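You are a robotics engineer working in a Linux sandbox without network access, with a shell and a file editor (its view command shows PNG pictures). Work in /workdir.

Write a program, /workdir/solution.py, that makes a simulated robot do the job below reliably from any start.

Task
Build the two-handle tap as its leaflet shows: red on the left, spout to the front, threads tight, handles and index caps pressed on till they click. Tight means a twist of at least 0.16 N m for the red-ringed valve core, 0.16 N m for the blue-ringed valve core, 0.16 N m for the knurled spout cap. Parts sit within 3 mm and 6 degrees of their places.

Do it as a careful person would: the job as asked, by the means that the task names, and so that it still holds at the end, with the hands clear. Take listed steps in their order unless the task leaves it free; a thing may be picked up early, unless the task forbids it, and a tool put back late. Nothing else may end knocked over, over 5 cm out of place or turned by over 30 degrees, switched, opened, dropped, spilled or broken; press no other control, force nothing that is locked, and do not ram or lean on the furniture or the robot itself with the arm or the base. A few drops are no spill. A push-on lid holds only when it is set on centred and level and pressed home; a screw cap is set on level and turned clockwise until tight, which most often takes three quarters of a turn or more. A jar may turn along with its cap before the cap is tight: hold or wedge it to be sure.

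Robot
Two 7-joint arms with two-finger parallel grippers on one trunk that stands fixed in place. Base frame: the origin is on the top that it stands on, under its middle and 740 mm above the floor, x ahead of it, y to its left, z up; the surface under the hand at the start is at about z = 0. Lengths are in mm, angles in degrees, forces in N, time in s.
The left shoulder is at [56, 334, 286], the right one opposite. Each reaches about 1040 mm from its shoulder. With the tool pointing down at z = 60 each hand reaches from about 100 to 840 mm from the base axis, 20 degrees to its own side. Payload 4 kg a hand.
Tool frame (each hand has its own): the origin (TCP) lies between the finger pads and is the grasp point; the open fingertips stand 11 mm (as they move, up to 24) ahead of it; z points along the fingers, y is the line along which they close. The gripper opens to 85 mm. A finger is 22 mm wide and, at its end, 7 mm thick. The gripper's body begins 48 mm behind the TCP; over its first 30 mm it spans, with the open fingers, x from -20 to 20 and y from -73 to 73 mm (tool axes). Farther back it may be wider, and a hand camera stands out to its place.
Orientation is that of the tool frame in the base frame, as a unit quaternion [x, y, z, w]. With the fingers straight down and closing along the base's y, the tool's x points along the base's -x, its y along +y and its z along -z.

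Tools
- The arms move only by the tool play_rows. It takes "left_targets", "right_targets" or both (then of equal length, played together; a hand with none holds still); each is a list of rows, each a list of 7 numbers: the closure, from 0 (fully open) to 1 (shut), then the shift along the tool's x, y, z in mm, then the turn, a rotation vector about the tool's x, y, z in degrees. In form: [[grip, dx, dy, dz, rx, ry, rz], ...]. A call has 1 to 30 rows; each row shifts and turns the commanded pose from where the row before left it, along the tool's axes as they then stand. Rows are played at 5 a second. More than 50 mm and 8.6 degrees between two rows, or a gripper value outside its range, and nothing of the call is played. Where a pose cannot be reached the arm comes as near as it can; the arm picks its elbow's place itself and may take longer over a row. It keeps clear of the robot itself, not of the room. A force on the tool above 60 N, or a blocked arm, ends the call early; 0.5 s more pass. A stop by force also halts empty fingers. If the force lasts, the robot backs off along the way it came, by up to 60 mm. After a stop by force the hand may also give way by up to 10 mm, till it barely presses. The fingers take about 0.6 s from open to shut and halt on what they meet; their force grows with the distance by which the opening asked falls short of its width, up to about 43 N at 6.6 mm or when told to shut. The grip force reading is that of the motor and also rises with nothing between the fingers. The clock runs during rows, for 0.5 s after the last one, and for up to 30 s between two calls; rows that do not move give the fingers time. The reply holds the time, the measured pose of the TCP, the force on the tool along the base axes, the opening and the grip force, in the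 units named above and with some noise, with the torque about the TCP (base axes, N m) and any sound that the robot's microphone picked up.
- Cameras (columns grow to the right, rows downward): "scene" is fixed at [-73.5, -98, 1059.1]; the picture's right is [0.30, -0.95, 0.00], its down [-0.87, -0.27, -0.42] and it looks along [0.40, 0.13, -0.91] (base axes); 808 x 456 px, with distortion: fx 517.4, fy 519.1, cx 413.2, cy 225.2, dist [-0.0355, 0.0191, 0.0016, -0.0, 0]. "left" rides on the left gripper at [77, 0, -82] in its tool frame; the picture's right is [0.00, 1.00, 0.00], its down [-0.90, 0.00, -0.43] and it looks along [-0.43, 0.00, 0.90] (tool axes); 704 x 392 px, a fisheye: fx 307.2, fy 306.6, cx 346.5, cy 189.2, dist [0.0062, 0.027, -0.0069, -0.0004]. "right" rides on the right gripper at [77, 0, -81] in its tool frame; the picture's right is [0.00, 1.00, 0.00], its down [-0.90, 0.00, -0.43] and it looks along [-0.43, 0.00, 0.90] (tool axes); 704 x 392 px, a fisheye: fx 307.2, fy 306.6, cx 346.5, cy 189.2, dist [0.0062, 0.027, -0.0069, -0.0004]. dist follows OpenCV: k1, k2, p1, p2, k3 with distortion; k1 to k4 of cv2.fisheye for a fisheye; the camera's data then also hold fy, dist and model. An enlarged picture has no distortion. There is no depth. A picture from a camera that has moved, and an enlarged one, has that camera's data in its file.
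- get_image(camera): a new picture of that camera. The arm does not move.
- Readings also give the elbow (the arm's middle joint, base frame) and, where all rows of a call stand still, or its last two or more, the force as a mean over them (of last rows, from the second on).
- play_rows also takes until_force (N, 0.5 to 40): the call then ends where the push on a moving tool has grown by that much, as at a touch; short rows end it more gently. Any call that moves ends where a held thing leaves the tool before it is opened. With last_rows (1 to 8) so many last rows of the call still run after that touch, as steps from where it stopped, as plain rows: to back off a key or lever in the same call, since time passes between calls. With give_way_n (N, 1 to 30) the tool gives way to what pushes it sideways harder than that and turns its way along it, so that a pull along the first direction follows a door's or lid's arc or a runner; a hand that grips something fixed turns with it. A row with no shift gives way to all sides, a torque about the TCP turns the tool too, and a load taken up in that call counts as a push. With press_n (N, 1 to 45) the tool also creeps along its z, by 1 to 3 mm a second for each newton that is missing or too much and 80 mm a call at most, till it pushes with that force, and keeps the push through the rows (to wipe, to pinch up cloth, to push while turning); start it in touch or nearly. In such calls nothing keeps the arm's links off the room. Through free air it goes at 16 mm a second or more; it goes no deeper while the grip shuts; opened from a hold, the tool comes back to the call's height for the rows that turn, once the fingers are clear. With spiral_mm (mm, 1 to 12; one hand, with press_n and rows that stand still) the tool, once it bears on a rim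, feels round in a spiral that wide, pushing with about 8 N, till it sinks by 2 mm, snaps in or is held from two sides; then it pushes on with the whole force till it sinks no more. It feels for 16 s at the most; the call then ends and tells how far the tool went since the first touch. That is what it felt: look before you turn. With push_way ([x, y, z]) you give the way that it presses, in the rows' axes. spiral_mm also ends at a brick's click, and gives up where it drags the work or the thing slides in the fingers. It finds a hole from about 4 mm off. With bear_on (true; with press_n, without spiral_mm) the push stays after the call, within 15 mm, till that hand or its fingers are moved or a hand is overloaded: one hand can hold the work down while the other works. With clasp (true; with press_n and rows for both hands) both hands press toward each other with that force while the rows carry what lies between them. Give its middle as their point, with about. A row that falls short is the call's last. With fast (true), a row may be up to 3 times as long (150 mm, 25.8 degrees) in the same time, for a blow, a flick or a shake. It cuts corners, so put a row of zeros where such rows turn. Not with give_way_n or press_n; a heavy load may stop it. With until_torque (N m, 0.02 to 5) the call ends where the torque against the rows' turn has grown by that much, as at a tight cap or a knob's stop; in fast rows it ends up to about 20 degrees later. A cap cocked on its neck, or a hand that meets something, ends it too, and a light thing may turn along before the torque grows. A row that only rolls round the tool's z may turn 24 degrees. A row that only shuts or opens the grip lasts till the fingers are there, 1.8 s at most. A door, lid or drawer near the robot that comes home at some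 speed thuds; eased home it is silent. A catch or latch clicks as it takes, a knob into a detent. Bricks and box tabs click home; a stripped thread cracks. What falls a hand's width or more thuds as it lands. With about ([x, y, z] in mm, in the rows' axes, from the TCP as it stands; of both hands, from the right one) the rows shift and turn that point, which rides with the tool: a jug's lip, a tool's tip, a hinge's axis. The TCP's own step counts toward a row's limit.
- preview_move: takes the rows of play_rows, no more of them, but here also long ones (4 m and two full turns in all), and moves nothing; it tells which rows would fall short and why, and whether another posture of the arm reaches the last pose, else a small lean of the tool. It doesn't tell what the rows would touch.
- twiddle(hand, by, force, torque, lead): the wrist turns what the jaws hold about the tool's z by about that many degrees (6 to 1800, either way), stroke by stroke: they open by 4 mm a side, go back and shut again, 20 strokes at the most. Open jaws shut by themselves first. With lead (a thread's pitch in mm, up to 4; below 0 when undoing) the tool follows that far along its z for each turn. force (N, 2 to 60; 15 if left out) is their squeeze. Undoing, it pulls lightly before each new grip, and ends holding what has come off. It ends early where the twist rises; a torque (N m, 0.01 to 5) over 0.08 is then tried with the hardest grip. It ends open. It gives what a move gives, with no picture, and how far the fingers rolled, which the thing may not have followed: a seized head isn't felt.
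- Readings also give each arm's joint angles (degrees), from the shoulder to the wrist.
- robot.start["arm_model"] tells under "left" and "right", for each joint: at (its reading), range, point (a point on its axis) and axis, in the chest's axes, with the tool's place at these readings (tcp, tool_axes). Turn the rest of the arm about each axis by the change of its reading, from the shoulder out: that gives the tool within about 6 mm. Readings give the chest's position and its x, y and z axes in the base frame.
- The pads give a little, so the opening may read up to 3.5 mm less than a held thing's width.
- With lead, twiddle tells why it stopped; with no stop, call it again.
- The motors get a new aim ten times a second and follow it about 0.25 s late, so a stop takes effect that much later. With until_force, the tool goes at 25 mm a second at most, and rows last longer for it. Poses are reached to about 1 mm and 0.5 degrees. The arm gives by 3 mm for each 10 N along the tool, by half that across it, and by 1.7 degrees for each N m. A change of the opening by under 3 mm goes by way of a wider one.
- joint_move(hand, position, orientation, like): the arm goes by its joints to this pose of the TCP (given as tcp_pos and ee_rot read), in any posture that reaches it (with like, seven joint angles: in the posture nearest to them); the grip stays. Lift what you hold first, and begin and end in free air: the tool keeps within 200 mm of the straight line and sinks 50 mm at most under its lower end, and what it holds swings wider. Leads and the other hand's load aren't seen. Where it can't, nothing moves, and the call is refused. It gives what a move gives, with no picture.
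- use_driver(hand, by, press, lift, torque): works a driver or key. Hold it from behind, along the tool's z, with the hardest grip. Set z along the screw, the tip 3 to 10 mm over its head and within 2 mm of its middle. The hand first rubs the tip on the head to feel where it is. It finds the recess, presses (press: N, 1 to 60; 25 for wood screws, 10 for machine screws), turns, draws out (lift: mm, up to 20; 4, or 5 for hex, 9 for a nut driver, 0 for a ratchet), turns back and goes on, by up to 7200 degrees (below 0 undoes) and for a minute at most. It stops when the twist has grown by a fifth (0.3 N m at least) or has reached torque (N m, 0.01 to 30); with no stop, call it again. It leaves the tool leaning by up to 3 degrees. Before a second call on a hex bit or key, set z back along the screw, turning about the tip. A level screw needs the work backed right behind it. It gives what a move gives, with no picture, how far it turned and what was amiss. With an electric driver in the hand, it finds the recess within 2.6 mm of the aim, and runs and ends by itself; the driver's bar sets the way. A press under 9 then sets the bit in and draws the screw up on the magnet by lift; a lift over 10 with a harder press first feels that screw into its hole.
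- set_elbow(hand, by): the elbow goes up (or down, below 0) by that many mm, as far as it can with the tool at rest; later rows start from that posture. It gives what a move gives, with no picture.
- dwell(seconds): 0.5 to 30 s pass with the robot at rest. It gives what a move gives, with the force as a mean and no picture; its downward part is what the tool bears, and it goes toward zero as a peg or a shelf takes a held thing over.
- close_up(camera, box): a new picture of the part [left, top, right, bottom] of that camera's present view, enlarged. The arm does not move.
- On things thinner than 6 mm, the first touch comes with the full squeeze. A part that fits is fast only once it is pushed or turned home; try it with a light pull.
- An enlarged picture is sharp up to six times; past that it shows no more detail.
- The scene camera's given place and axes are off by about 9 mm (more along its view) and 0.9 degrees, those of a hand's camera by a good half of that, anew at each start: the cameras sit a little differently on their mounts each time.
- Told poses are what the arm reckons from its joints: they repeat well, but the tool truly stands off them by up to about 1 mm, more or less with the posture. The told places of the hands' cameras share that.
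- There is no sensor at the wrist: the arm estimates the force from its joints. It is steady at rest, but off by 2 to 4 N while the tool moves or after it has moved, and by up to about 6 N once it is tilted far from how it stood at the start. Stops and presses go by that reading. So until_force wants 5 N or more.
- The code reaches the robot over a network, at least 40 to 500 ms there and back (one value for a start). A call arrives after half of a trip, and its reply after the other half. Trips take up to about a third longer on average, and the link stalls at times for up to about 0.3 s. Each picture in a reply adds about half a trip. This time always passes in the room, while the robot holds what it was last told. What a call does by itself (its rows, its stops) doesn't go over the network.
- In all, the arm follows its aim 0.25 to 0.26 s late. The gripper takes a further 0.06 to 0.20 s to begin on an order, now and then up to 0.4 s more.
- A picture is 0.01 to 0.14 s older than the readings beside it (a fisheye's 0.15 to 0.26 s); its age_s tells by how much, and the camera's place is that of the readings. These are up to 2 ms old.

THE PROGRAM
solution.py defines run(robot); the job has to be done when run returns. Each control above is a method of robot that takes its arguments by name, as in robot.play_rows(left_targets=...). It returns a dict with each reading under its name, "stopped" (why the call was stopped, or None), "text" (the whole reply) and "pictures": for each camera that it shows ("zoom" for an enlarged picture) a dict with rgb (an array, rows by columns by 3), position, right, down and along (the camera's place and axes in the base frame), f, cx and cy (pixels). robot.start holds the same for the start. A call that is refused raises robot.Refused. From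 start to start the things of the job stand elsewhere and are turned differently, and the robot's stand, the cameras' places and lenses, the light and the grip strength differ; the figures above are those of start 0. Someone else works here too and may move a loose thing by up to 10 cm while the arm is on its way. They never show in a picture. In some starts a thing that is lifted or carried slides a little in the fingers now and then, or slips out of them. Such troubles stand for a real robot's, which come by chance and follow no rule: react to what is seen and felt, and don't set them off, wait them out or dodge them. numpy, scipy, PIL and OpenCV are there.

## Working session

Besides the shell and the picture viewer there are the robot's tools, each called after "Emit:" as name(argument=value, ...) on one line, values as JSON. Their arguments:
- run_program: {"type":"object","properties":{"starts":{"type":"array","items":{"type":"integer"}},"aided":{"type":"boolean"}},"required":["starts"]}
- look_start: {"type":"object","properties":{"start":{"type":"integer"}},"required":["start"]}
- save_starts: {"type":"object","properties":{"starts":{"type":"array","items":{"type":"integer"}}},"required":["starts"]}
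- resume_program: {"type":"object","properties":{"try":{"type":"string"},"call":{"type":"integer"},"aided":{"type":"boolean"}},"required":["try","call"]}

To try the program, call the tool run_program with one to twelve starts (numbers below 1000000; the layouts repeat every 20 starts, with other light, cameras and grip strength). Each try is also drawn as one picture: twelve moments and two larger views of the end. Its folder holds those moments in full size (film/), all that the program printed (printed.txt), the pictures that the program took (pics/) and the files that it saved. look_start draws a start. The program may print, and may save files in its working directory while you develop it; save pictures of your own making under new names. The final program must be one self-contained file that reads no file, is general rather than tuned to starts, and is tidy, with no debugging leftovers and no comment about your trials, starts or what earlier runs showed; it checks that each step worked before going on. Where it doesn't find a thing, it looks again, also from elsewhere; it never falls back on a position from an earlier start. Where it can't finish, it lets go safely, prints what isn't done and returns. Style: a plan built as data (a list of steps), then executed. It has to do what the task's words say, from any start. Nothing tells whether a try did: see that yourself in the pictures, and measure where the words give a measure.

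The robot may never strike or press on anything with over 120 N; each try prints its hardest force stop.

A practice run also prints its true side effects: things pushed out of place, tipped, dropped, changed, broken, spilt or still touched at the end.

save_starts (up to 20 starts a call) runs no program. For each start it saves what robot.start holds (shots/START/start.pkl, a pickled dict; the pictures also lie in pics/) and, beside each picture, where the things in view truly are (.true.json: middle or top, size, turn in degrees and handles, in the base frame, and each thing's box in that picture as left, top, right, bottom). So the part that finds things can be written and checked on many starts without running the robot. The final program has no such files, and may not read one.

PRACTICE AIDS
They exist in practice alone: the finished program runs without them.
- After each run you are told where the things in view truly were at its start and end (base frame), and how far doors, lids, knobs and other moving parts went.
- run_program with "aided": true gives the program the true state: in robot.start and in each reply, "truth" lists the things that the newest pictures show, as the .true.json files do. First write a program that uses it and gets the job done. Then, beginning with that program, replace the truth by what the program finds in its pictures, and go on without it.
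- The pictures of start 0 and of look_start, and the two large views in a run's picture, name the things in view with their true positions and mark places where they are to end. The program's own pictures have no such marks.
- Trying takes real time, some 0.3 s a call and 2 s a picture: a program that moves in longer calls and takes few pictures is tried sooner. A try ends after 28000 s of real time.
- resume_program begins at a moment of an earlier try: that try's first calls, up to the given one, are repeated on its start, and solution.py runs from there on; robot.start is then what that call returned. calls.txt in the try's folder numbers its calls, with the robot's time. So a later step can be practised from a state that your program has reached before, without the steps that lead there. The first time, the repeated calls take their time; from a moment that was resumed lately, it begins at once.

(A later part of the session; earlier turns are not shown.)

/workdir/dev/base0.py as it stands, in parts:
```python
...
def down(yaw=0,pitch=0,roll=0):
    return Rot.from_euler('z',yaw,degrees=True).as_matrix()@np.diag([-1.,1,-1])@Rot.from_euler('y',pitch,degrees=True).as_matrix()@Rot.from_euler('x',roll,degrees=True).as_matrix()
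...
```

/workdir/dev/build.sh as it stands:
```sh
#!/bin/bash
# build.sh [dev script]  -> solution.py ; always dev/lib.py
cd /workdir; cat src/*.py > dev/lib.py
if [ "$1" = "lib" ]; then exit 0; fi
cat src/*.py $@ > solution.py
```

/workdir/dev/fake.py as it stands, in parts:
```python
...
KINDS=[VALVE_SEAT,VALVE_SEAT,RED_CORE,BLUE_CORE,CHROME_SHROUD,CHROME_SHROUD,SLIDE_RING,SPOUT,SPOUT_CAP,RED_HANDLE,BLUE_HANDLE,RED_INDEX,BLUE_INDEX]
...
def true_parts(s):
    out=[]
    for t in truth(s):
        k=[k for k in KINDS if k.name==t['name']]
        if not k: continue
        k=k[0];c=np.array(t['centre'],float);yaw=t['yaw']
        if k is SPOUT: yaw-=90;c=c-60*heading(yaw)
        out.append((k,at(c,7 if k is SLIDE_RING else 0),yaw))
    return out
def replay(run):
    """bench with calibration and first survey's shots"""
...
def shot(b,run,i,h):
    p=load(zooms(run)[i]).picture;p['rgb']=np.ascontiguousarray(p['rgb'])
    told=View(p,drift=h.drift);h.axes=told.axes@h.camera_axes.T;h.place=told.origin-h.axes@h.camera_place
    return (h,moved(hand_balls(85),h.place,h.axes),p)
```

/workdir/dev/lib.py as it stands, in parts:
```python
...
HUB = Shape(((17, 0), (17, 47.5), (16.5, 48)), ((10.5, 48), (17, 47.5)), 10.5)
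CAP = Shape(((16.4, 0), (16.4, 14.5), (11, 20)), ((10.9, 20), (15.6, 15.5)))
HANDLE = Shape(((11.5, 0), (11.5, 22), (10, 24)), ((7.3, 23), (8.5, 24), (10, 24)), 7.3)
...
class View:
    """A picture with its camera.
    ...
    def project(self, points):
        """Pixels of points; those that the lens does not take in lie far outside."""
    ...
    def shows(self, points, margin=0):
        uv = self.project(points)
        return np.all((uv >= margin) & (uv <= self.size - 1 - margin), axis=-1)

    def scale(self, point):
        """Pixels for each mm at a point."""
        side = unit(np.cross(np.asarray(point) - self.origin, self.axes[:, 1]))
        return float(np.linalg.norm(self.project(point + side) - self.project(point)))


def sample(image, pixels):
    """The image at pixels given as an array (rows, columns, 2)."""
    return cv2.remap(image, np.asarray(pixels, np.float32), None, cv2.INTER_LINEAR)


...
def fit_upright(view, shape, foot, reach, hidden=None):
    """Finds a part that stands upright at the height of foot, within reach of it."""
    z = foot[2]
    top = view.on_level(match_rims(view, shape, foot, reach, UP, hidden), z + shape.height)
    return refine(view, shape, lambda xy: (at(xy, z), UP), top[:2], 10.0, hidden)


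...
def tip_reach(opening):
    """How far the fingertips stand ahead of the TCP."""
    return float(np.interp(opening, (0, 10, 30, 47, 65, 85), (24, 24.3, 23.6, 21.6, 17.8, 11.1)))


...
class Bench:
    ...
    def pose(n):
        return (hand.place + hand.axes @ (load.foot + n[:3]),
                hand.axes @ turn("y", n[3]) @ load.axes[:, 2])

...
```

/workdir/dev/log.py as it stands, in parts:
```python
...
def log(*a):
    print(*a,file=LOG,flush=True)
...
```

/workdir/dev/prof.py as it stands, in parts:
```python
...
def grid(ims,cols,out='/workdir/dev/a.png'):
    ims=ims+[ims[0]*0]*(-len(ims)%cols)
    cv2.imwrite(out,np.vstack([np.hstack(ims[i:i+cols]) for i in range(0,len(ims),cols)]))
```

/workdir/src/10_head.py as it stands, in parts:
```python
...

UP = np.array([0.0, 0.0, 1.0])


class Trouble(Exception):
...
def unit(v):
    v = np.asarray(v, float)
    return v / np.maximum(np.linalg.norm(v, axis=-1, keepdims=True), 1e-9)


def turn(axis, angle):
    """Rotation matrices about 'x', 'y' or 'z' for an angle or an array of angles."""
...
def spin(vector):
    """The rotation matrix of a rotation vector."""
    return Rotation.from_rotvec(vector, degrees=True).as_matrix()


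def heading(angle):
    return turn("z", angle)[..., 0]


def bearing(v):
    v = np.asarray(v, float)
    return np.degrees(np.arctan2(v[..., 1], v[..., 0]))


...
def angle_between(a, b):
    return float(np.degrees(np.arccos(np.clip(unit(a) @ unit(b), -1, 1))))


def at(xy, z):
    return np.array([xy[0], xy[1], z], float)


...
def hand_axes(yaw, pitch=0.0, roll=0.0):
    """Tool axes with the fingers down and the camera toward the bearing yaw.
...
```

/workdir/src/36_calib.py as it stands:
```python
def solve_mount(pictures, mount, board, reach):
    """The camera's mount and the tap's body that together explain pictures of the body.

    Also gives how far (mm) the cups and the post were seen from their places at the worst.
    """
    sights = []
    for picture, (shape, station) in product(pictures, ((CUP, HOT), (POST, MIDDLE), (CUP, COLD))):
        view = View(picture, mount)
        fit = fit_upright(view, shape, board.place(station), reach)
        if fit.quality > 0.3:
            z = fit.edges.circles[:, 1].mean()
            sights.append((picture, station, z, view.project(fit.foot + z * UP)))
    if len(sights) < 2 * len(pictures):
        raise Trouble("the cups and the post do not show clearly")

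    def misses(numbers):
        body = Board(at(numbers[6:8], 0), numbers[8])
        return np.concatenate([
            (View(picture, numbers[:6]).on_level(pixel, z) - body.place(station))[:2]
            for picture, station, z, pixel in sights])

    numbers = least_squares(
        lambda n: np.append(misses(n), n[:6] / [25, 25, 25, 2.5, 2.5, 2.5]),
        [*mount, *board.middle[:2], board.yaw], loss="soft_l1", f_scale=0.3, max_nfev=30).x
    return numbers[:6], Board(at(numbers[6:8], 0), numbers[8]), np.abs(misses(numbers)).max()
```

View /workdir/dev/a.png

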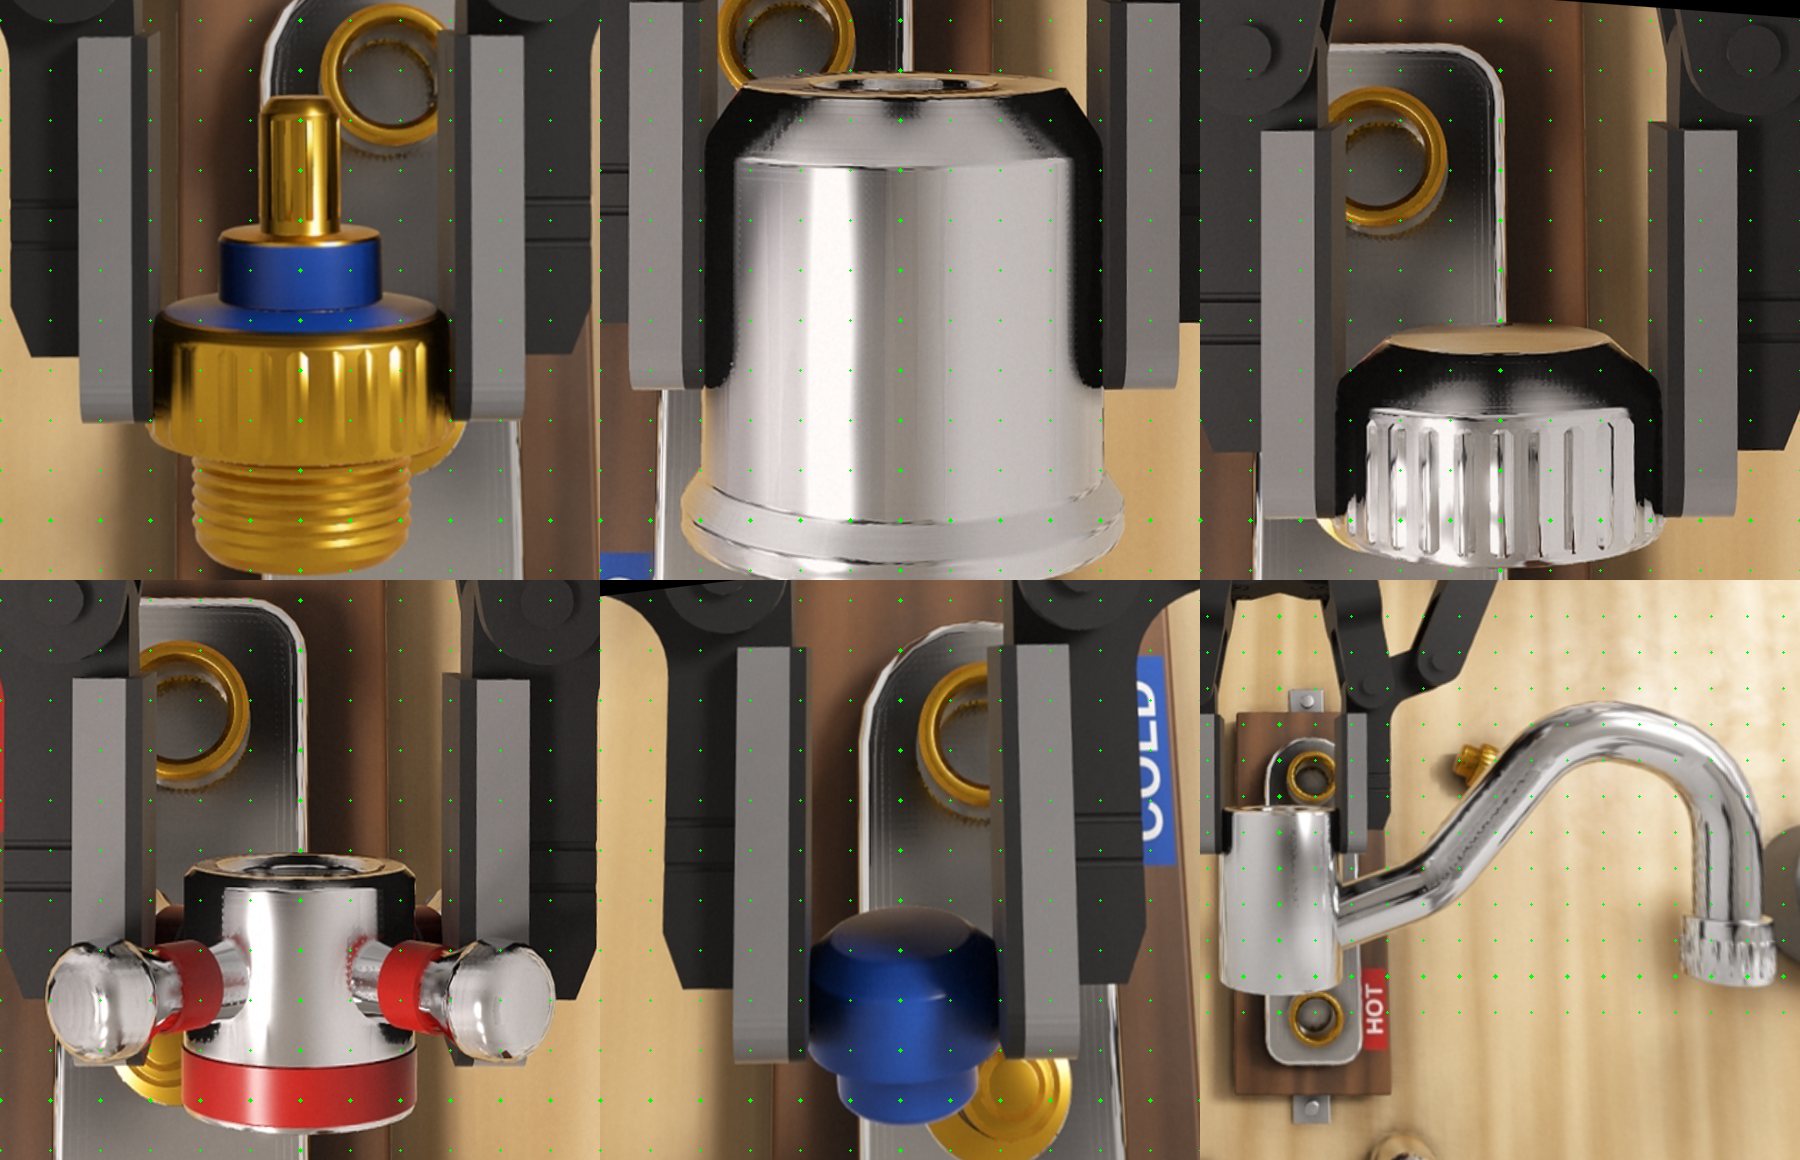

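```bash
cd /workdir && mkdir -p old && cp -r src old/src_v1
cat > src/20_shapes.py <<'EOF'
# ---------------------------------------------------------------- the kit

@dataclass(frozen=True, eq=False)
class Shape:
    """A turned part: outline, sharp rims and bore as (radius, height).

    limbs are balls (x, y, z, radius) that make up its tube or its arms.
    """
    outline: tuple
    rims: tuple
    bore: tuple = ((-1, 0),)
    limbs: tuple = ()

    @property
    def height(self):
        return self.outline[-1][1]

    @property
    def radius(self):
        return max(r for r, _ in self.outline)

    def contains(self, points):
        radius, z = np.hypot(points[..., 0], points[..., 1]), points[..., 2]
        outer, inner = (np.interp(z, *np.array(line).T[::-1]) for line in (self.outline, self.bore))
        inside = ((radius < outer - 0.15) & (radius > inner + 0.15)
                  & (z > 0.15) & (z < self.height - 0.15))
        for *centre, r in self.limbs:
            inside |= ((points - centre) ** 2).sum(axis=-1) < (r - 0.15) ** 2
        return inside

    def depth(self, axes):
        """How far the part reaches below its foot when it has these axes."""
        up = axes[2]
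        return max([r * np.hypot(*up[:2]) - z * up[2] for r, z in self.outline]
                   + [r - up @ centre for *centre, r in self.limbs])


def tube(line, radius):
    """Balls along a line of (x, z) points."""
    line = np.array(line, float)
    along = np.append(0, np.cumsum(np.linalg.norm(np.diff(line, axis=0), axis=1)))
    return tuple((np.interp(s, along, line[:, 0]), 0, np.interp(s, along, line[:, 1]), radius)
                 for s in np.arange(0, along[-1], 6))


SPOUT_TUBE = ((24, 22), (40, 28), (50, 39), (61, 52), (73, 64), (84, 70), (96, 70.5), (108, 66),
              (118, 56), (123, 42), (123, 16))

SEAT = Shape(((9.3, 0), (10.8, 1.4), (10.8, 12.6), (9.3, 14)),
             ((4.6, 0), (10.8, 1.4), (10.8, 5.8), (10.8, 8.2), (10.8, 12.6), (4.6, 14)), ((4.6, 0),))
CORE = Shape(((9.8, 0), (10.8, 1.2), (10.8, 12), (15.2, 12.1), (15.2, 22.5), (13.8, 24), (8, 24.1),
              (8, 31), (4, 32), (4, 45), (3, 46)),
             ((9.8, 0), (15.2, 12.2), (13.8, 24), (8, 31), (3, 46)))
SHROUD = Shape(((21, 0), (22, 1), (22, 4), (20, 7), (20, 37.8), (15.8, 44)),
               ((17, 1.2), (22, 1), (20, 37.8), (15.8, 44), (8.9, 44)),
               ((18.2, 0), (17, 1.2), (17, 38), (8.9, 41)))
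RING = Shape(((16.2, 0), (17, 0.8), (17, 4.2), (16.2, 5)), ((10.5, 4.2), (17, 4.2)),
             ((11.3, 0), (10.5, 0.8), (10.5, 4.2), (11.3, 5)))
HUB = Shape(((17, 0), (17, 47.5), (16.5, 48)), ((10.5, 0), (17, 0), (17, 47.5), (10.5, 48)),
            ((10.5, 0),), tube(SPOUT_TUBE, 8.7) + ((123, 0, 12, 12),))
CAP = Shape(((15.3, 0), (16.3, 1), (16.3, 14), (11.5, 20)),
            ((7.3, 0), (16.3, 1), (16.3, 14), (11.5, 20)), ((7.3, 0), (6.3, 1), (6.3, 11), (-1, 12)))
HANDLE = Shape(((11.5, 0), (11.5, 22.5), (10, 24)),
               ((5.4, 0), (11.6, 0.7), (11.6, 6), (10, 24), (8.5, 24), (7.3, 23)),
               ((5.4, 0), (4.2, 1.2), (4.2, 17), (7.3, 17.1), (7.3, 23), (8.5, 24)),
               tuple((*out * heading(a)[:2], 12.5, r) for a in range(0, 360, 90)
                     for out, r in ((15, 4.3), (18, 4.3), (21, 4.3), (24.5, 5.4))))
INDEX = Shape(((6.2, 0), (7, 0.8), (7, 6), (10, 6.1), (10, 14), (7, 17)),
              ((7, 0.8), (10, 6.2), (10, 14), (7, 17)))
CUP = Shape(((16, 44), (16, 69), (15, 70)), ((11.5, 68.5), (13, 70), (15, 70), (16, 69)),
            ((11.5, 68.5), (13, 70)))
POST = Shape(((17, 44), (17, 52), (10, 52.1), (10, 103), (8.5, 104.5), (6, 104.6), (6, 113),
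              (4.7, 114.5)), ((17, 52), (10, 103), (4.7, 114.5)))

HOT, MIDDLE, COLD = 72.0, 0.0, -72.0     # stations along the tap's body
LABEL_OUT, BOARD_TOP, DECK_TOP = 40.0, 25.0, 44.0
REST_TOP = 7.0


@dataclass(frozen=True)
class Grip:
    """A way to hold a part, with width between the pads.

    They bear on it at a height over its foot and at a distance (out) from its axis, and the
    fingertips stay at least tips over its foot. turns are the hand's yaws from the part's own;
    spares tell how much wider the fingers may come down.
    """
    width: float
    height: float
    tips: float
    turns: tuple = tuple(range(0, 360, 15))
    spares: tuple = (18, 9)
    out: float = 0.0
    may_lean: bool = True


@dataclass(frozen=True, eq=False)
class Kind:
    """A kind of part. It is fitted with the first of its grips.

    bands tell how it looks from above: (tint, height, inner radius, outer radius, the share that
    is enough). stuff is the tint that shows however it lies, and falls are the ways in which it
    can lie, as turns about its own axes.
    """
    name: str
    shape: Shape
    grips: tuple
    bands: tuple
    falls: tuple
    tint: str = "pale"
    stuff: str = "pale"


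def coloured_kinds(tint):
    between_arms = (45, 135, 225, 315)
    return (
        Kind(f"{tint}-ringed valve core", CORE, (Grip(30.5, 17, 9),),
             ((tint, 24, 9, 12.5, 0.7), ("brass", 33, 0, 6, 0.7), ("wood", 0, 27, 33, 0.4)),
             (("y", 68), ("y", 90), ("y", 118)), tint, "brass"),
        Kind(f"{tint}-ringed cross handle", HANDLE,
             (Grip(32, 12.5, 3, between_arms, may_lean=False),
              *(Grip(46.5, 12.5, 1, between_arms, out=out) for out in (-17.5, 17.5))),
             ((tint, 16, 14.5, 18.5, 0.25), ("plain", 24, 0, 10, 0.7),
              ("not " + tint, 24, 0, 8, 0.95), ("wood", 0, 36, 42, 0.4)), (("y", 180),), tint, tint),
        Kind(f"{tint} index cap", INDEX, (Grip(20, 11, 7.5),),
             ((tint, 15, 0, 4, 0.9), (tint, 14, 4, 8.5, 0.9), ("not " + tint, 11, 13, 17, 0.9),
              ("wood", 0, 18, 24, 0.4)), (("y", 60), ("y", 90), ("y", 180)), tint, tint))


VALVE_SEAT = Kind("valve seat", SEAT, (Grip(21.6, 9, 5),),
                  (("white", 14, 6, 9, 0.9), ("not white", 14, 0, 3, 0.8),
                   ("not pale", 9, 14, 18, 0.75), ("wood", 0, 18, 24, 0.4)), (("y", 90),))
CHROME_SHROUD = Kind("chrome shroud", SHROUD, (Grip(40, 24, 14),),
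                     (("pale", 44, 10.5, 15, 0.85), ("plain", 41, 16.5, 19, 0.7),
                      ("dark", 44, 0, 7, 0.8), ("wood", 0, 34, 40, 0.4)), (("y", 93), ("y", 180)))
SLIDE_RING = Kind("slide ring", RING,
                  (Grip(34, 2.5, -2, (-36, -18, 0, 18, 36, 144, 162, 180, 198, 216)),),
                  (("white", 12, 12, 15.5, 0.9), ("not pale", 12, 0, 8, 0.9),
                   ("not pale", 10, 19.5, 23, 0.9), ("wood", 0, 40, 46, 0.4)), ())
SPOUT = Kind("swivel spout", HUB, (Grip(34, 42, 34.5, (90, 270), (9,)),),
             (("pale", 48, 12, 15.5, 0.85), ("not white", 48, 0, 7, 0.6),
              ("not pale", 48, 20, 24, 0.65), ("wood", 0, 32, 38, 0.3)), (("x", 92), ("x", -92)))
SPOUT_CAP = Kind("knurled spout cap", CAP, (Grip(32.6, 8, 2),),
                 (("pale", 20, 0, 4, 0.9), ("pale", 20, 4, 9, 0.9), ("plain", 18, 10.5, 14.5, 0.75),
                  ("not pale", 12, 19, 23, 0.8), ("wood", 0, 25, 31, 0.4)), (("y", 90), ("y", 180)))
RED_CORE, RED_HANDLE, RED_INDEX = coloured_kinds("red")
BLUE_CORE, BLUE_HANDLE, BLUE_INDEX = coloured_kinds("blue")


@dataclass(eq=False)
class Part:
    """A part where it is. Its z is its axis, its x runs along its tube, an arm or its rest."""
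    kind: Kind
    foot: np.ndarray
    axes: np.ndarray
    score: float = 1.0

    @property
    def yaw(self):
        return bearing(self.axes[:, 0])

    @property
    def tilt(self):
        return angle_between(self.axes[:, 2], UP)

    @property
    def middle(self):
        return self.foot + self.axes[:, 2] * self.kind.shape.height / 2


@dataclass
class Board:
    """The tap's body; yaw is the bearing of its back."""
    middle: np.ndarray
    yaw: float

    def place(self, station, z=0.0):
        return self.middle + station * heading(self.yaw + 90) + z * UP


EOF
cat > src/35_edges.py <<'EOF'
# ---------------------------------------------------------------- fitting shapes to edges

def model_edges(shape, eye):
    """Points and tangents on a shape's rims, flanks and limbs as seen from an eye in its frame."""
    ring = heading(np.arange(0, 360, 5))
    pieces = [(ring * r + UP * z, np.cross(UP, ring)) for r, z in shape.rims]
    away = np.hypot(*eye[:2])
    for (r, bottom), (_, top) in zip(shape.outline, shape.outline[1:]):
        if top - bottom > 6.5 and away > r + 0.3 * abs(eye[2]):
            line = np.outer(np.arange(bottom + 1, top, 1.5), UP)
            for side in np.degrees(np.arccos(r / away)) * np.array([-1, 1]):
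                pieces.append((line + r * heading(bearing(eye) + side), UP + 0 * line))
    for *centre, r in shape.limbs:
        sight = unit(eye - centre)
        across = unit(np.cross(sight, np.eye(3)[np.abs(sight).argmin()]))
        spokes = ring[::3] @ [across, np.cross(sight, across), sight]
        pieces.append((centre + r * spokes, np.cross(sight, spokes)))
    return [np.vstack(column) for column in zip(*pieces)]


def shown_edges(view, shape, foot, axes, hidden):
    """The shape's edge points that show in a view, with their pixels and normals there."""
    eye = (view.origin - foot) @ axes
    points, tangents = model_edges(shape, eye)
    way = points + unit(eye - points) * (0.25 * np.arange(17) ** 2)[:, None, None]
    keep = ~shape.contains(way).any(axis=0) & view.shows(foot + points @ axes.T, 3)
    if hidden:
        keep &= ~hidden(foot + way @ axes.T).any(axis=0)
    places = foot + points[keep] @ axes.T
    pixels = view.project(places)
    along = unit(view.project(places + 0.1 * tangents[keep] @ axes.T) - pixels)
    return points[keep], pixels, along[:, ::-1] * [1, -1]


def edge_field(view, shrink):
    """The doubled direction of the edges in a shrunk view; its length is 1 at a clear edge."""
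    small = cv2.resize(view.rgb, None, fx=shrink, fy=shrink, interpolation=cv2.INTER_AREA)
    small = cv2.GaussianBlur(small.astype(np.float32), (0, 0), 0.7)
    gx, gy = (cv2.Sobel(small, -1, dx, 1 - dx, scale=0.125) for dx in (1, 0))
    doubled = np.stack([gx * gx - gy * gy, 2 * gx * gy], -1).sum(axis=2)
    return doubled / ((gx * gx + gy * gy).sum(axis=2, keepdims=True) + 100)


def spread_over(reach, step, *directions):
    """Shifts by up to reach along each of some directions."""
    line = step * np.arange(-round(reach / step), round(reach / step) + 1)
    return np.array(list(product(line, repeat=len(directions)))) @ np.array(directions, float)


def search(views, shape, poses, shifts, hidden=None, detail=2.5):
    """For each pose (foot, axes), the shift that matches the edges best; the best pose first."""
    shrinks = [min(1.0, detail / max(view.scale(poses[0][0]), 1)) for view in views]
    fields = [edge_field(view, shrink) for view, shrink in zip(views, shrinks)]
    found = []
    for foot, axes in poses:
        scores, count = np.zeros(len(shifts)), 50
        for view, shrink, field in zip(views, shrinks, fields):
            points, pixels, normals = shown_edges(view, shape, foot, axes, hidden)
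            if len(points):
                centre = foot + axes @ points.mean(axis=0)
                moves = view.project(centre + shifts) - view.project(centre)
                seen = sample(field, np.float32(moves * shrink)[:, None]
                              + np.float32((pixels + 0.5) * shrink - 0.5))
                doubled = np.float32(heading(2 * bearing(normals))[:, :2])
                scores += seen.reshape(len(shifts), -1) @ doubled.ravel()
                count += len(points)
        found.append((scores.max() / count, foot + shifts[scores.argmax()], axes))
    return [pose[1:] for pose in sorted(found, key=lambda pose: -pose[0])]


def trace_edges(view, shape, foot, axes, window, hidden):
    """The sharpest edge within window (mm) of each edge point, and how many points were sought."""
    points, pixels, normals = shown_edges(view, shape, foot, axes, hidden)
    if not len(points):
        return points, pixels, normals, 0
    half = max(2.0, window * view.scale(foot + axes @ points.mean(axis=0)))
    steps = np.arange(-np.ceil(half) - 2, np.ceil(half) + 2.1, 0.5)
    lines = sample(view.rgb, pixels[:, None] + normals[:, None] * steps[:, None]).astype(float)
    slope = np.linalg.norm(ndimage.gaussian_filter1d(lines, 2.0, axis=1, order=1), axis=2) * 2
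    peaks = (slope == ndimage.maximum_filter1d(slope, 3, axis=1)) & (np.abs(steps) <= half)
    best = (np.sqrt(slope) * peaks * np.exp(-0.7 * (steps / half) ** 2)).argmax(axis=1)
    rows = np.arange(len(best))
    before, peak, after = (slope[rows, best + k] for k in (-1, 0, 1))
    shift = steps[best] + 0.25 * (after - before) / np.maximum(2 * peak - before - after, 1e-6)
    keep = peaks[rows, best] & (peak > 4)
    return points[keep], (pixels + normals * shift[:, None])[keep], normals[keep], len(points)


@dataclass
class Fit:
    """A shape's pose, and the share of its edges that was found there."""
    foot: np.ndarray
    axes: np.ndarray
    quality: float


def refine(views, shape, pose, spreads, hidden=None):
    """Fits the numbers of pose(numbers) -> (foot, axes), which may stray from 0 by spreads."""
    def misses(numbers):
        foot, axes = pose(numbers)
        return np.concatenate([((view.project(foot + points @ axes.T) - pixels) * normals).sum(axis=1)
                               for view, (points, pixels, normals, _) in zip(views, traces)])

    numbers = np.zeros(len(spreads))
    for window in (1.2, 0.7, 0.4):
        traces = [trace_edges(view, shape, *pose(numbers), window, hidden) for view in views]
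        if len(misses(numbers)) < 20:
            return Fit(*pose(numbers), 0.0)
        numbers = least_squares(lambda n: np.append(misses(n), n / spreads), numbers,
                                loss="soft_l1", f_scale=0.4, max_nfev=15).x
    foot, axes = pose(numbers)
    near = np.abs(misses(numbers)) < max(0.8, 0.25 * views[0].scale(foot))
    return Fit(foot, axes, near.sum() / sum(trace[3] for trace in traces))


def fit_resting(views, shape, foot, axes, reach, hidden=None):
    """Finds a shape that rests as in this pose, within reach of it and perhaps turned a little."""
    shifts = spread_over(reach, 0.7, *np.eye(3)[:2])
    foot, axes = search(views, shape, [(foot, axes)], shifts, hidden)[0]
    return refine(views, shape, lambda n: (foot + at(n, 0), turn("z", n[2]) @ axes), (10, 10, 10),
                  hidden)


EOF
python3 - <<'EOF'
def sub(f,a,b):
    s=open(f).read();assert a in s,(f,a);open(f,'w').write(s.replace(a,b))
sub('src/10_head.py','UP = np.array([0.0, 0.0, 1.0])\n','UP = np.array([0.0, 0.0, 1.0])\nUPRIGHT = np.eye(3)\n')
sub('src/36_calib.py','fit_upright(view, shape, board.place(station), reach)','fit_resting([view], shape, board.place(station), UPRIGHT, reach)')
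sub('src/36_calib.py','z = fit.edges.circles[:, 1].mean()','z = np.mean(shape.rims, axis=0)[1]')
EOF
dev/build.sh lib; sed -i 's/out.append((k,at(c,7 if k is SLIDE_RING else 0),yaw))/out.append((k,at(c,7 if k is SLIDE_RING else 0),turn("z",yaw+(90 if k is SLIDE_RING else 0))))/' dev/fake.py
cat > dev/sets.py <<'EOF'
"""collect (kind, view, foot, axes, hidden, what) from t_first/t_second logs"""
import sys,re; sys.path.insert(0,'/workdir/dev')
from fake import *
def nums(s): return np.array([float(x) for x in re.findall(r'-?\d+\.?\d*',s)])
def fingers(place,axes,opening):
    def f(points):
        x, y, z = np.moveaxis((points - place) @ axes, -1, 0)
        return (abs(x) < 12) & (abs(y) > opening / 2 - 1) & (abs(y)<opening/2+15) & (z < tip_reach(opening) + 1)
    return f
def collect(run):
    b,_,s=replay(run);out=[]
    for l in open(f'/workdir/runs/{run}/log.txt'):
        if l.startswith('====='): kind=[k for k in KINDS if k.name in l][0]
        m=re.search(r' o(\d+\.\d)',l)
        if m: op=float(m[1])
        m=re.match(r'  #\d+ cu (\w) > pic(\d+)',l)
        if m: h=b.hands[m[1]=='r'];i=int(m[2]);last=l
        def view():
            p=shot(b,run,i,h)[2];return View(p,h.mount,h.drift)
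        m=re.search(r'quality [\d.]+ at (\[.*\]) yaw (.*)',l)
        if m: yaw=float(m[2]);out.append((kind,view(),nums(m[1]),turn('z',yaw),None,'table',None))
        m=re.match(r'grasp .* yaw (-?\d+) tilt (\d+)',l)
        if m: gy=float(m[1]);tilt=float(m[2])
        m=re.match(r'in hand: expected (\[.*?\])',l)
        if m and not tilt:
            v=view();out.append((kind,v,h.place+h.axes@nums(m[1]),h.axes@hand_axes(gy).T@turn('z',yaw),fingers(h.place,h.axes,op),'hand',h.axes.copy()))
    return out
EOF
cp runs/016_start0/cal.pkl runs/013_start0/ 2>/dev/null; cat > /tmp/e3.py <<'EOF'
import sys,time; sys.path.insert(0,'/workdir/dev')
from sets import *
D=[d for r in ('013_start0','014_start22') for d in collect(r)]
ims=[];done=set()
for what in ('table','hand'):
  for kind,v,foot,axes,hid,w,R in D[::-1]:
    if w!=what or (kind.shape,w) in done: continue
    done.add((kind.shape,w));sh=kind.shape
    t=time.time();f=fit_resting([v],sh,foot,axes,2,hid);print(kind.name,w,f.foot-foot,round(f.quality,2),round(time.time()-t,2))
    rad=85 if sh is HUB and w=='table' else 34 if sh is HANDLE else sh.radius*1.2+sh.height*.3;size=400
    c3=f.foot+f.axes@[55*(rad==85),0,sh.height/2];k=size/2/(rad*v.scale(c3));c=v.project(c3)
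    M=np.array([[k,0,size/2-k*c[0]],[0,k,size/2-k*c[1]]]);im=cv2.warpAffine(v.rgb[...,::-1],M,(size,size),flags=cv2.INTER_CUBIC)
    for p in shown_edges(v,sh,f.foot,f.axes,hid)[1]: cv2.circle(im,tuple(np.round((M@[*p,1])*4).astype(int)),4,(0,255,0),-1,cv2.LINE_AA,2)
    ims.append(im)
grid(ims,4)
EOF
python3 /tmp/e3.py
```

```text
blue-ringed cross handle table [-0.35 -0.09  0.  ] 0.62 0.05
knurled spout cap table [0.19 0.31 0.  ] 0.53 0.03
swivel spout table [-0.08  0.05  0.  ] 0.48 0.12
slide ring table [-0.01  0.05  0.  ] 0.82 0.02
chrome shroud table [0.02 0.05 0.  ] 0.86 0.03
blue-ringed valve core table [0.06 0.   0.  ] 0.87 0.03
valve seat table [-0.01  0.02  0.  ] 0.93 0.03
blue index cap table [ 0.02 -0.2   0.  ] 0.91 0.03
red-ringed cross handle hand [-0.44  0.15  0.  ] 0.63 0.05
knurled spout cap hand [ 0.57 -0.34  0.  ] 0.51 0.02
swivel spout hand [-0.03 -0.13  0.  ] 0.61 0.07
slide ring hand [-0.28 -0.02  0.  ] 0.88 0.02
chrome shroud hand [ 0.47 -0.28  0.  ] 0.77 0.02
blue-ringed valve core hand [ 0.85 -0.32  0.  ] 0.58 0.02
valve seat hand [0.   0.18 0.  ] 0.94 0.02
```

View /workdir/dev/a.png

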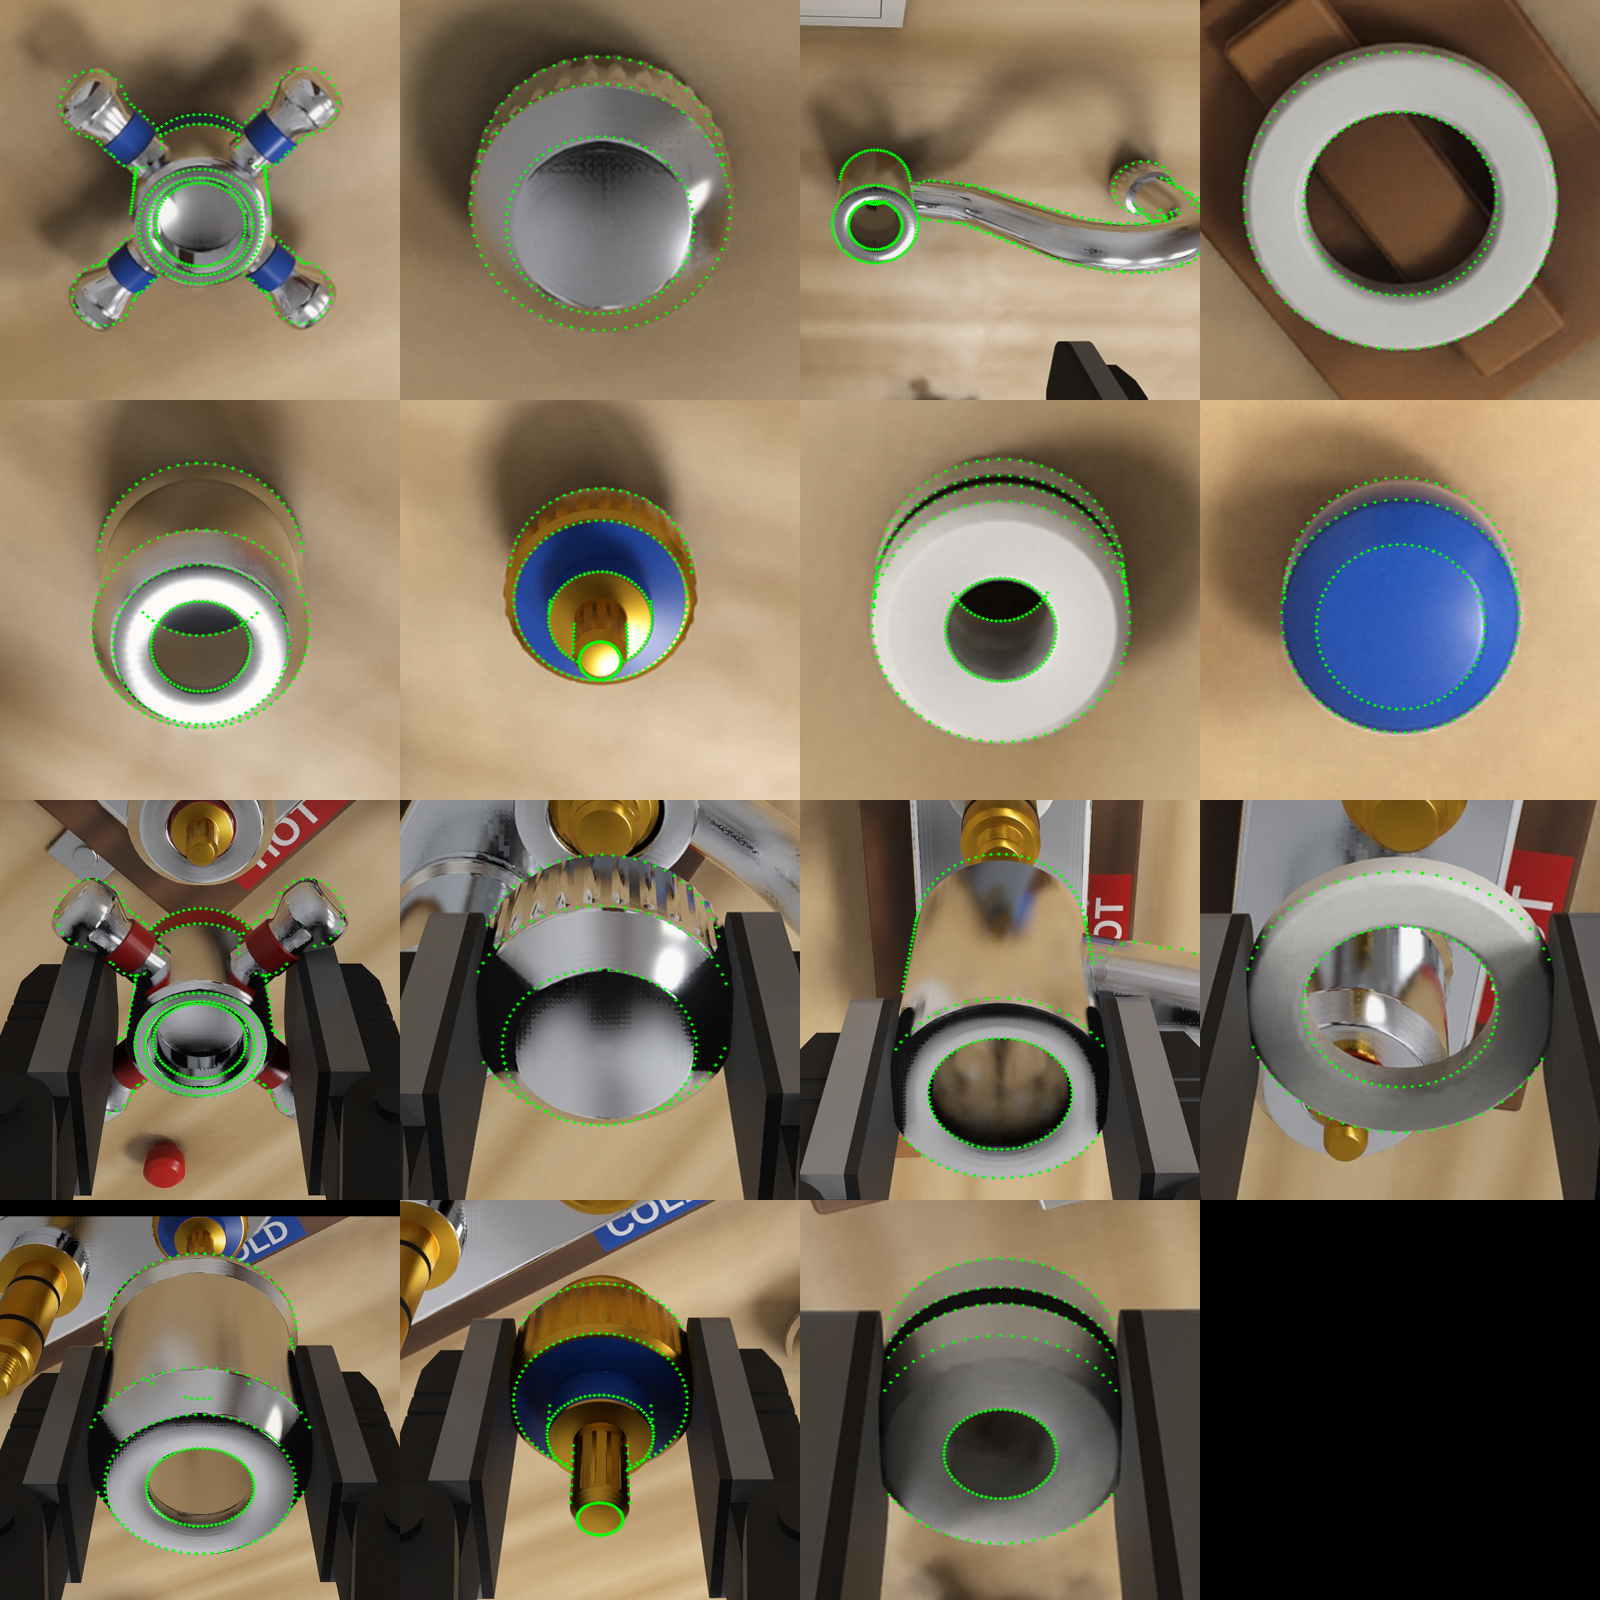

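```bash
cd /workdir && python3 - <<'EOF'
def sub(f,a,b):
    s=open(f).read();assert a in s,(f,a);open(f,'w').write(s.replace(a,b))
f='src/20_shapes.py'
sub(f,'(17, 38), (8.9, 41)','(17, 34), (8.9, 35)')
sub(f,'(11.5, 20)','(11, 20)')
sub(f,'((10.5, 4.2), (17, 4.2)),\n             ((11.3','((17, 0.8), (17, 4.2), (10.5, 4.2)),\n             ((11.3')
EOF
dev/build.sh lib; cat > /tmp/e4.py <<'EOF'
import sys,time; sys.path.insert(0,'/workdir/dev')
from sets import *
D=[d for r in ('013_start0','014_start22','014_start21','014_start27','016_start0') for d in collect(r)]
for sh0 in (SEAT,CORE,SHROUD,RING,HUB,CAP,HANDLE,INDEX):
    sh=sh0;E=[d for d in D if d[0].shape is sh0]
    for it,win in enumerate((1.0,0.7,0.5)):
        T=[]
        for kind,v,foot,axes,hid,w,R in E:
            f=fit_resting([v],sh,foot,axes,1.5,hid);P,px,nr,_=trace_edges(v,sh,f.foot,f.axes,win,hid)
            rz=np.c_[np.hypot(P[:,0],P[:,1]),P[:,2]];d=np.linalg.norm(rz[:,None]-np.array(sh.rims),axis=2);k=d.min(1)<1e-6
            T.append((v,f,P[k],px[k],nr[k],d.argmin(1)[k]))
        n=len(sh.rims)
        def res(x):
            dr=x[:2*n].reshape(n,2);o=[(dr+sh.rims-np.array(sh0.rims))[:,1]*4,dr[:,0]]
            for j,(v,f,P,px,nr,k) in enumerate(T):
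                Q=P+unit(P*[1,1,0])*dr[k,:1]+UP*dr[k,1:]
                o.append(((v.project(f.foot+at(x[2*n+2*j:],0)+Q@f.axes.T)-px)*nr).sum(1)/v.scale(f.foot)*5)
            return np.concatenate(o)
        x=least_squares(res,np.zeros(2*n+2*len(T)),loss='soft_l1',f_scale=.5).x
        q=np.mean([t[1].quality for t in T])
        if it==0:q0=q
        sh=replace(sh,rims=tuple(map(tuple,np.array(sh.rims)+x[:2*n].reshape(n,2))))
    print(E[0][0].name,len(E),round(q0,2),round(q,2),np.round(sh.rims,2).tolist())
EOF
python3 /tmp/e4.py
```

```text
valve seat 17 0.93 0.9 [[4.15, 1.39], [10.73, 1.23], [10.84, 5.87], [10.8, 8.12], [10.81, 12.7], [4.55, 13.98]]
red-ringed valve core 19 0.71 0.84 [[9.8, 0.0], [15.26, 12.48], [13.62, 24.42], [7.95, 31.87], [2.95, 45.6]]
chrome shroud 15 0.81 0.85 [[16.64, 1.22], [22.08, 0.87], [20.0, 37.72], [15.87, 43.93], [8.94, 43.77]]
slide ring 5 0.86 0.86 [[17.12, 1.03], [17.03, 4.08], [10.5, 4.09]]
swivel spout 9 0.33 0.35 [[11.02, 0.0], [16.82, 0.17], [16.75, 47.5], [10.64, 48.0]]
knurled spout cap 5 0.71 0.75 [[7.3, 0.0], [16.69, 1.41], [16.4, 14.0], [10.92, 19.63]]
red-ringed cross handle 11 0.6 0.71 [[5.4, 0.0], [11.73, 0.57], [11.53, 6.08], [10.54, 23.88], [8.26, 23.9], [7.39, 22.92]]
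red index cap 3 0.91 0.95 [[7.0, 0.8], [9.83, 6.2], [10.0, 14.13], [6.93, 16.89]]
```

```bash
cd /workdir && python3 - <<'EOF'
def sub(f,a,b):
    s=open(f).read();assert a in s,(f,a);open(f,'w').write(s.replace(a,b))
f='src/20_shapes.py'
s=open(f).read()
a=s.index('CORE = Shape');b=s.index('SHROUD = Shape')
s=s[:a]+'''CORE = Shape(((9.8, 0), (10.8, 1.2), (10.8, 12), (15.3, 12.4), (15.3, 22.5), (13.7, 24.3), (8, 24.4),
              (8, 31.8), (4, 32), (4, 44.6), (3, 45.6)),
             ((9.8, 0), (15.3, 12.4), (13.7, 24.3), (8, 31.8), (3, 45.6)))
'''+s[b:]
a=s.index('HUB = Shape');b=s.index('               ((5.4, 0), (4.2')
s=s[:a]+'''HUB = Shape(((16.8, 0), (16.8, 47.5), (16.3, 48)), ((11, 0), (16.8, 0), (16.8, 47.5), (10.6, 48)),
            ((10.6, 0),), tube(SPOUT_TUBE, 8.7) + ((123, 0, 12, 12),))
CAP = Shape(((15.4, 0), (16.6, 1.3), (16.4, 14), (10.9, 19.7)),
            ((7.3, 0), (16.6, 1.3), (16.4, 14), (10.9, 19.7)), ((7.3, 0), (6.3, 1), (6.3, 11), (-1, 12)))
HANDLE = Shape(((11.5, 0), (11.5, 22.8), (10.5, 24)),
               ((5.4, 0), (11.7, 0.6), (11.5, 6), (10.5, 24), (8.3, 24), (7.4, 23)),
'''+s[b:]
open(f,'w').write(s)
open('src/35_edges.py','a').write('''def fit_held(view, shape, foot, axes, pivot, tool, hidden):
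    """Finds a shape between the pads, where it may have slid, or leant over about pivot."""
    def shifted(n):
        lean = spin(n[3] * tool[:, 1])
        return pivot + tool @ n[:3] + lean @ (foot - pivot), lean @ axes

    poses = [shifted(np.array([x, 0, 0, lean])) for x in range(-9, 10, 3) for lean in (-20, -9, 0, 9, 20)]
    starts = [np.zeros(4)]
    for place, turned in search([view], shape, poses, spread_over(14, 0.5, tool[:, 2]), hidden)[:3]:
        lean = Rotation.from_matrix(turned @ axes.T).as_rotvec(degrees=True) @ tool[:, 1]
        starts.append(np.append((place - shifted(np.array([0, 0, 0, lean]))[0]) @ tool, lean))
    fits = [refine([view], shape, shifted, SPR, hidden, start) for start in starts]
    return max(fits, key=lambda fit: fit.quality + 0.08 * (fit is fits[0]))


''')
sub('src/35_edges.py','def refine(views, shape, pose, spreads, hidden=None):','def refine(views, shape, pose, spreads, hidden=None, start=0.0):')
sub('src/35_edges.py','numbers = np.zeros(len(spreads))','numbers = start + np.zeros(len(spreads))')
EOF
dev/build.sh lib; cat > /tmp/e5.py <<'EOF'
import sys,time; sys.path.insert(0,'/workdir/dev')
from sets import *
D=[d for r in ('013_start0','014_start22','014_start21') for d in collect(r) if d[5]=='hand']
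np.set_printoptions(precision=1)
for SPR in ((0.4,0.5,0.7,0.7),(1,1,2,2)):
  lib.SPR=SPR;print(SPR)
  for sh in (SEAT,CORE,SHROUD,RING,HUB,CAP,HANDLE):
    out=[];t=time.time()
    for d in ((0,0,0),(0,5,0),(4,0,0),(-2,3,8)):
      errs=[]
      for kind,v,foot,axes,hid,w,R in [d for d in D if d[0].shape is sh][:4]:
        piv=foot+axes[:,2]*kind.grips[0].height;L=spin(-d[2]*R[:,1]);sft=R@[d[0],0,d[1]]
        f=fit_held(v,sh,piv-sft+L@(foot-piv),L@axes,piv-sft,R,hid)
        e=(f.foot-foot)@R;errs.append([e[0],e[2],Rotation.from_matrix(f.axes@axes.T).as_rotvec(degrees=True)@R[:,1],f.quality])
      errs=np.array(errs);out.append(str(errs[np.abs(errs).argmax(0)[:3],[0,1,2]])+'q%.2f'%errs[:,3].min())
    print(kind.name[-12:].ljust(12),*out,'%.1fs'%((time.time()-t)/4/len(errs)))
EOF
python3 /tmp/e5.py
```

```text
(0.4, 0.5, 0.7, 0.7)
valve seat   [-0.3 -0.4  0.3]q0.93 [-0.3 -0.4  0.3]q0.94 [-0.4 -0.4  0.3]q0.94 [-0.4 -0.4 -0.6]q0.87 0.1s
d valve core [0.2 0.4 0.2]q0.79 [-1.4  0.6 -1.9]q0.76 [ 0.7  0.6 -0.4]q0.83 [ 1.2 -0.6 -0.3]q0.81 0.1s
hrome shroud [ 0.6  0.2 -0.6]q0.76 [-0.6  0.7 -0.6]q0.74 [-0.9  0.7 -0.8]q0.77 [ 0.6  0.4 -0.6]q0.77 0.1s
slide ring   [ 0.2  0.5 -0.9]q0.87 [-0.2  0.6 -0.9]q0.87 [-0.3  0.5 -0.9]q0.87 [ 0.2  0.5 -0.9]q0.87 0.1s
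swivel spout [-1.3  0.5 -1.2]q0.78 [-2.1  4.6  1.6]q0.48 [-1.3  0.5 -1.2]q0.78 [-1.3  0.5 -1.2]q0.78 0.8s
ed spout cap [-0.2  0.7 -1.1]q0.74 [-0.2  0.7 -0.5]q0.72 [-0.3  0.7 -1.1]q0.74 [-0.3  0.7 -0.5]q0.71 0.1s
cross handle [-1.6 -0.6 -3. ]q0.77 [-7.5  5.5 -9.4]q0.58 [-1.6 -0.6 -3. ]q0.77 [-2.1  0.4 -3.6]q0.77 0.5s
(1, 1, 2, 2)
valve seat   [-0.4 -0.4  0.3]q0.93 [-0.4 -0.4  0.3]q0.94 [-0.4 -0.4  0.3]q0.94 [-0.3 -0.4  0.3]q0.92 0.1s
d valve core [0.2 0.4 0.3]q0.79 [-1.5  0.6 -2.1]q0.76 [ 0.7  0.6 -0.4]q0.83 [ 1.2 -0.6  0.3]q0.82 0.1s
hrome shroud [ 0.6  0.2 -0.6]q0.76 [-0.6  0.7 -0.6]q0.76 [-0.9  0.7 -0.8]q0.77 [ 0.6  0.4 -0.6]q0.77 0.1s
slide ring   [-0.2  0.6 -0.9]q0.87 [-0.2  0.6 -0.9]q0.87 [-0.3  0.6 -0.9]q0.87 [-0.2  0.5 -0.9]q0.87 0.1s
swivel spout [-1.3  0.5 -1.2]q0.78 [-2.1  4.6  1.5]q0.49 [-1.3  0.5 -1.2]q0.78 [-1.3  0.5 -1.2]q0.77 0.9s
ed spout cap [-0.3  0.7 -1.1]q0.75 [-0.3  0.7 -0.5]q0.71 [-0.3  0.7 -1.1]q0.74 [-0.3  0.7 -0.5]q0.71 0.1s
cross handle [-1.6 -0.6 -3. ]q0.77 [-7.6  5.6 -9.4]q0.57 [-1.6 -0.6 -3.1]q0.77 [-2.1  0.5 -3.6]q0.77 0.5s
```

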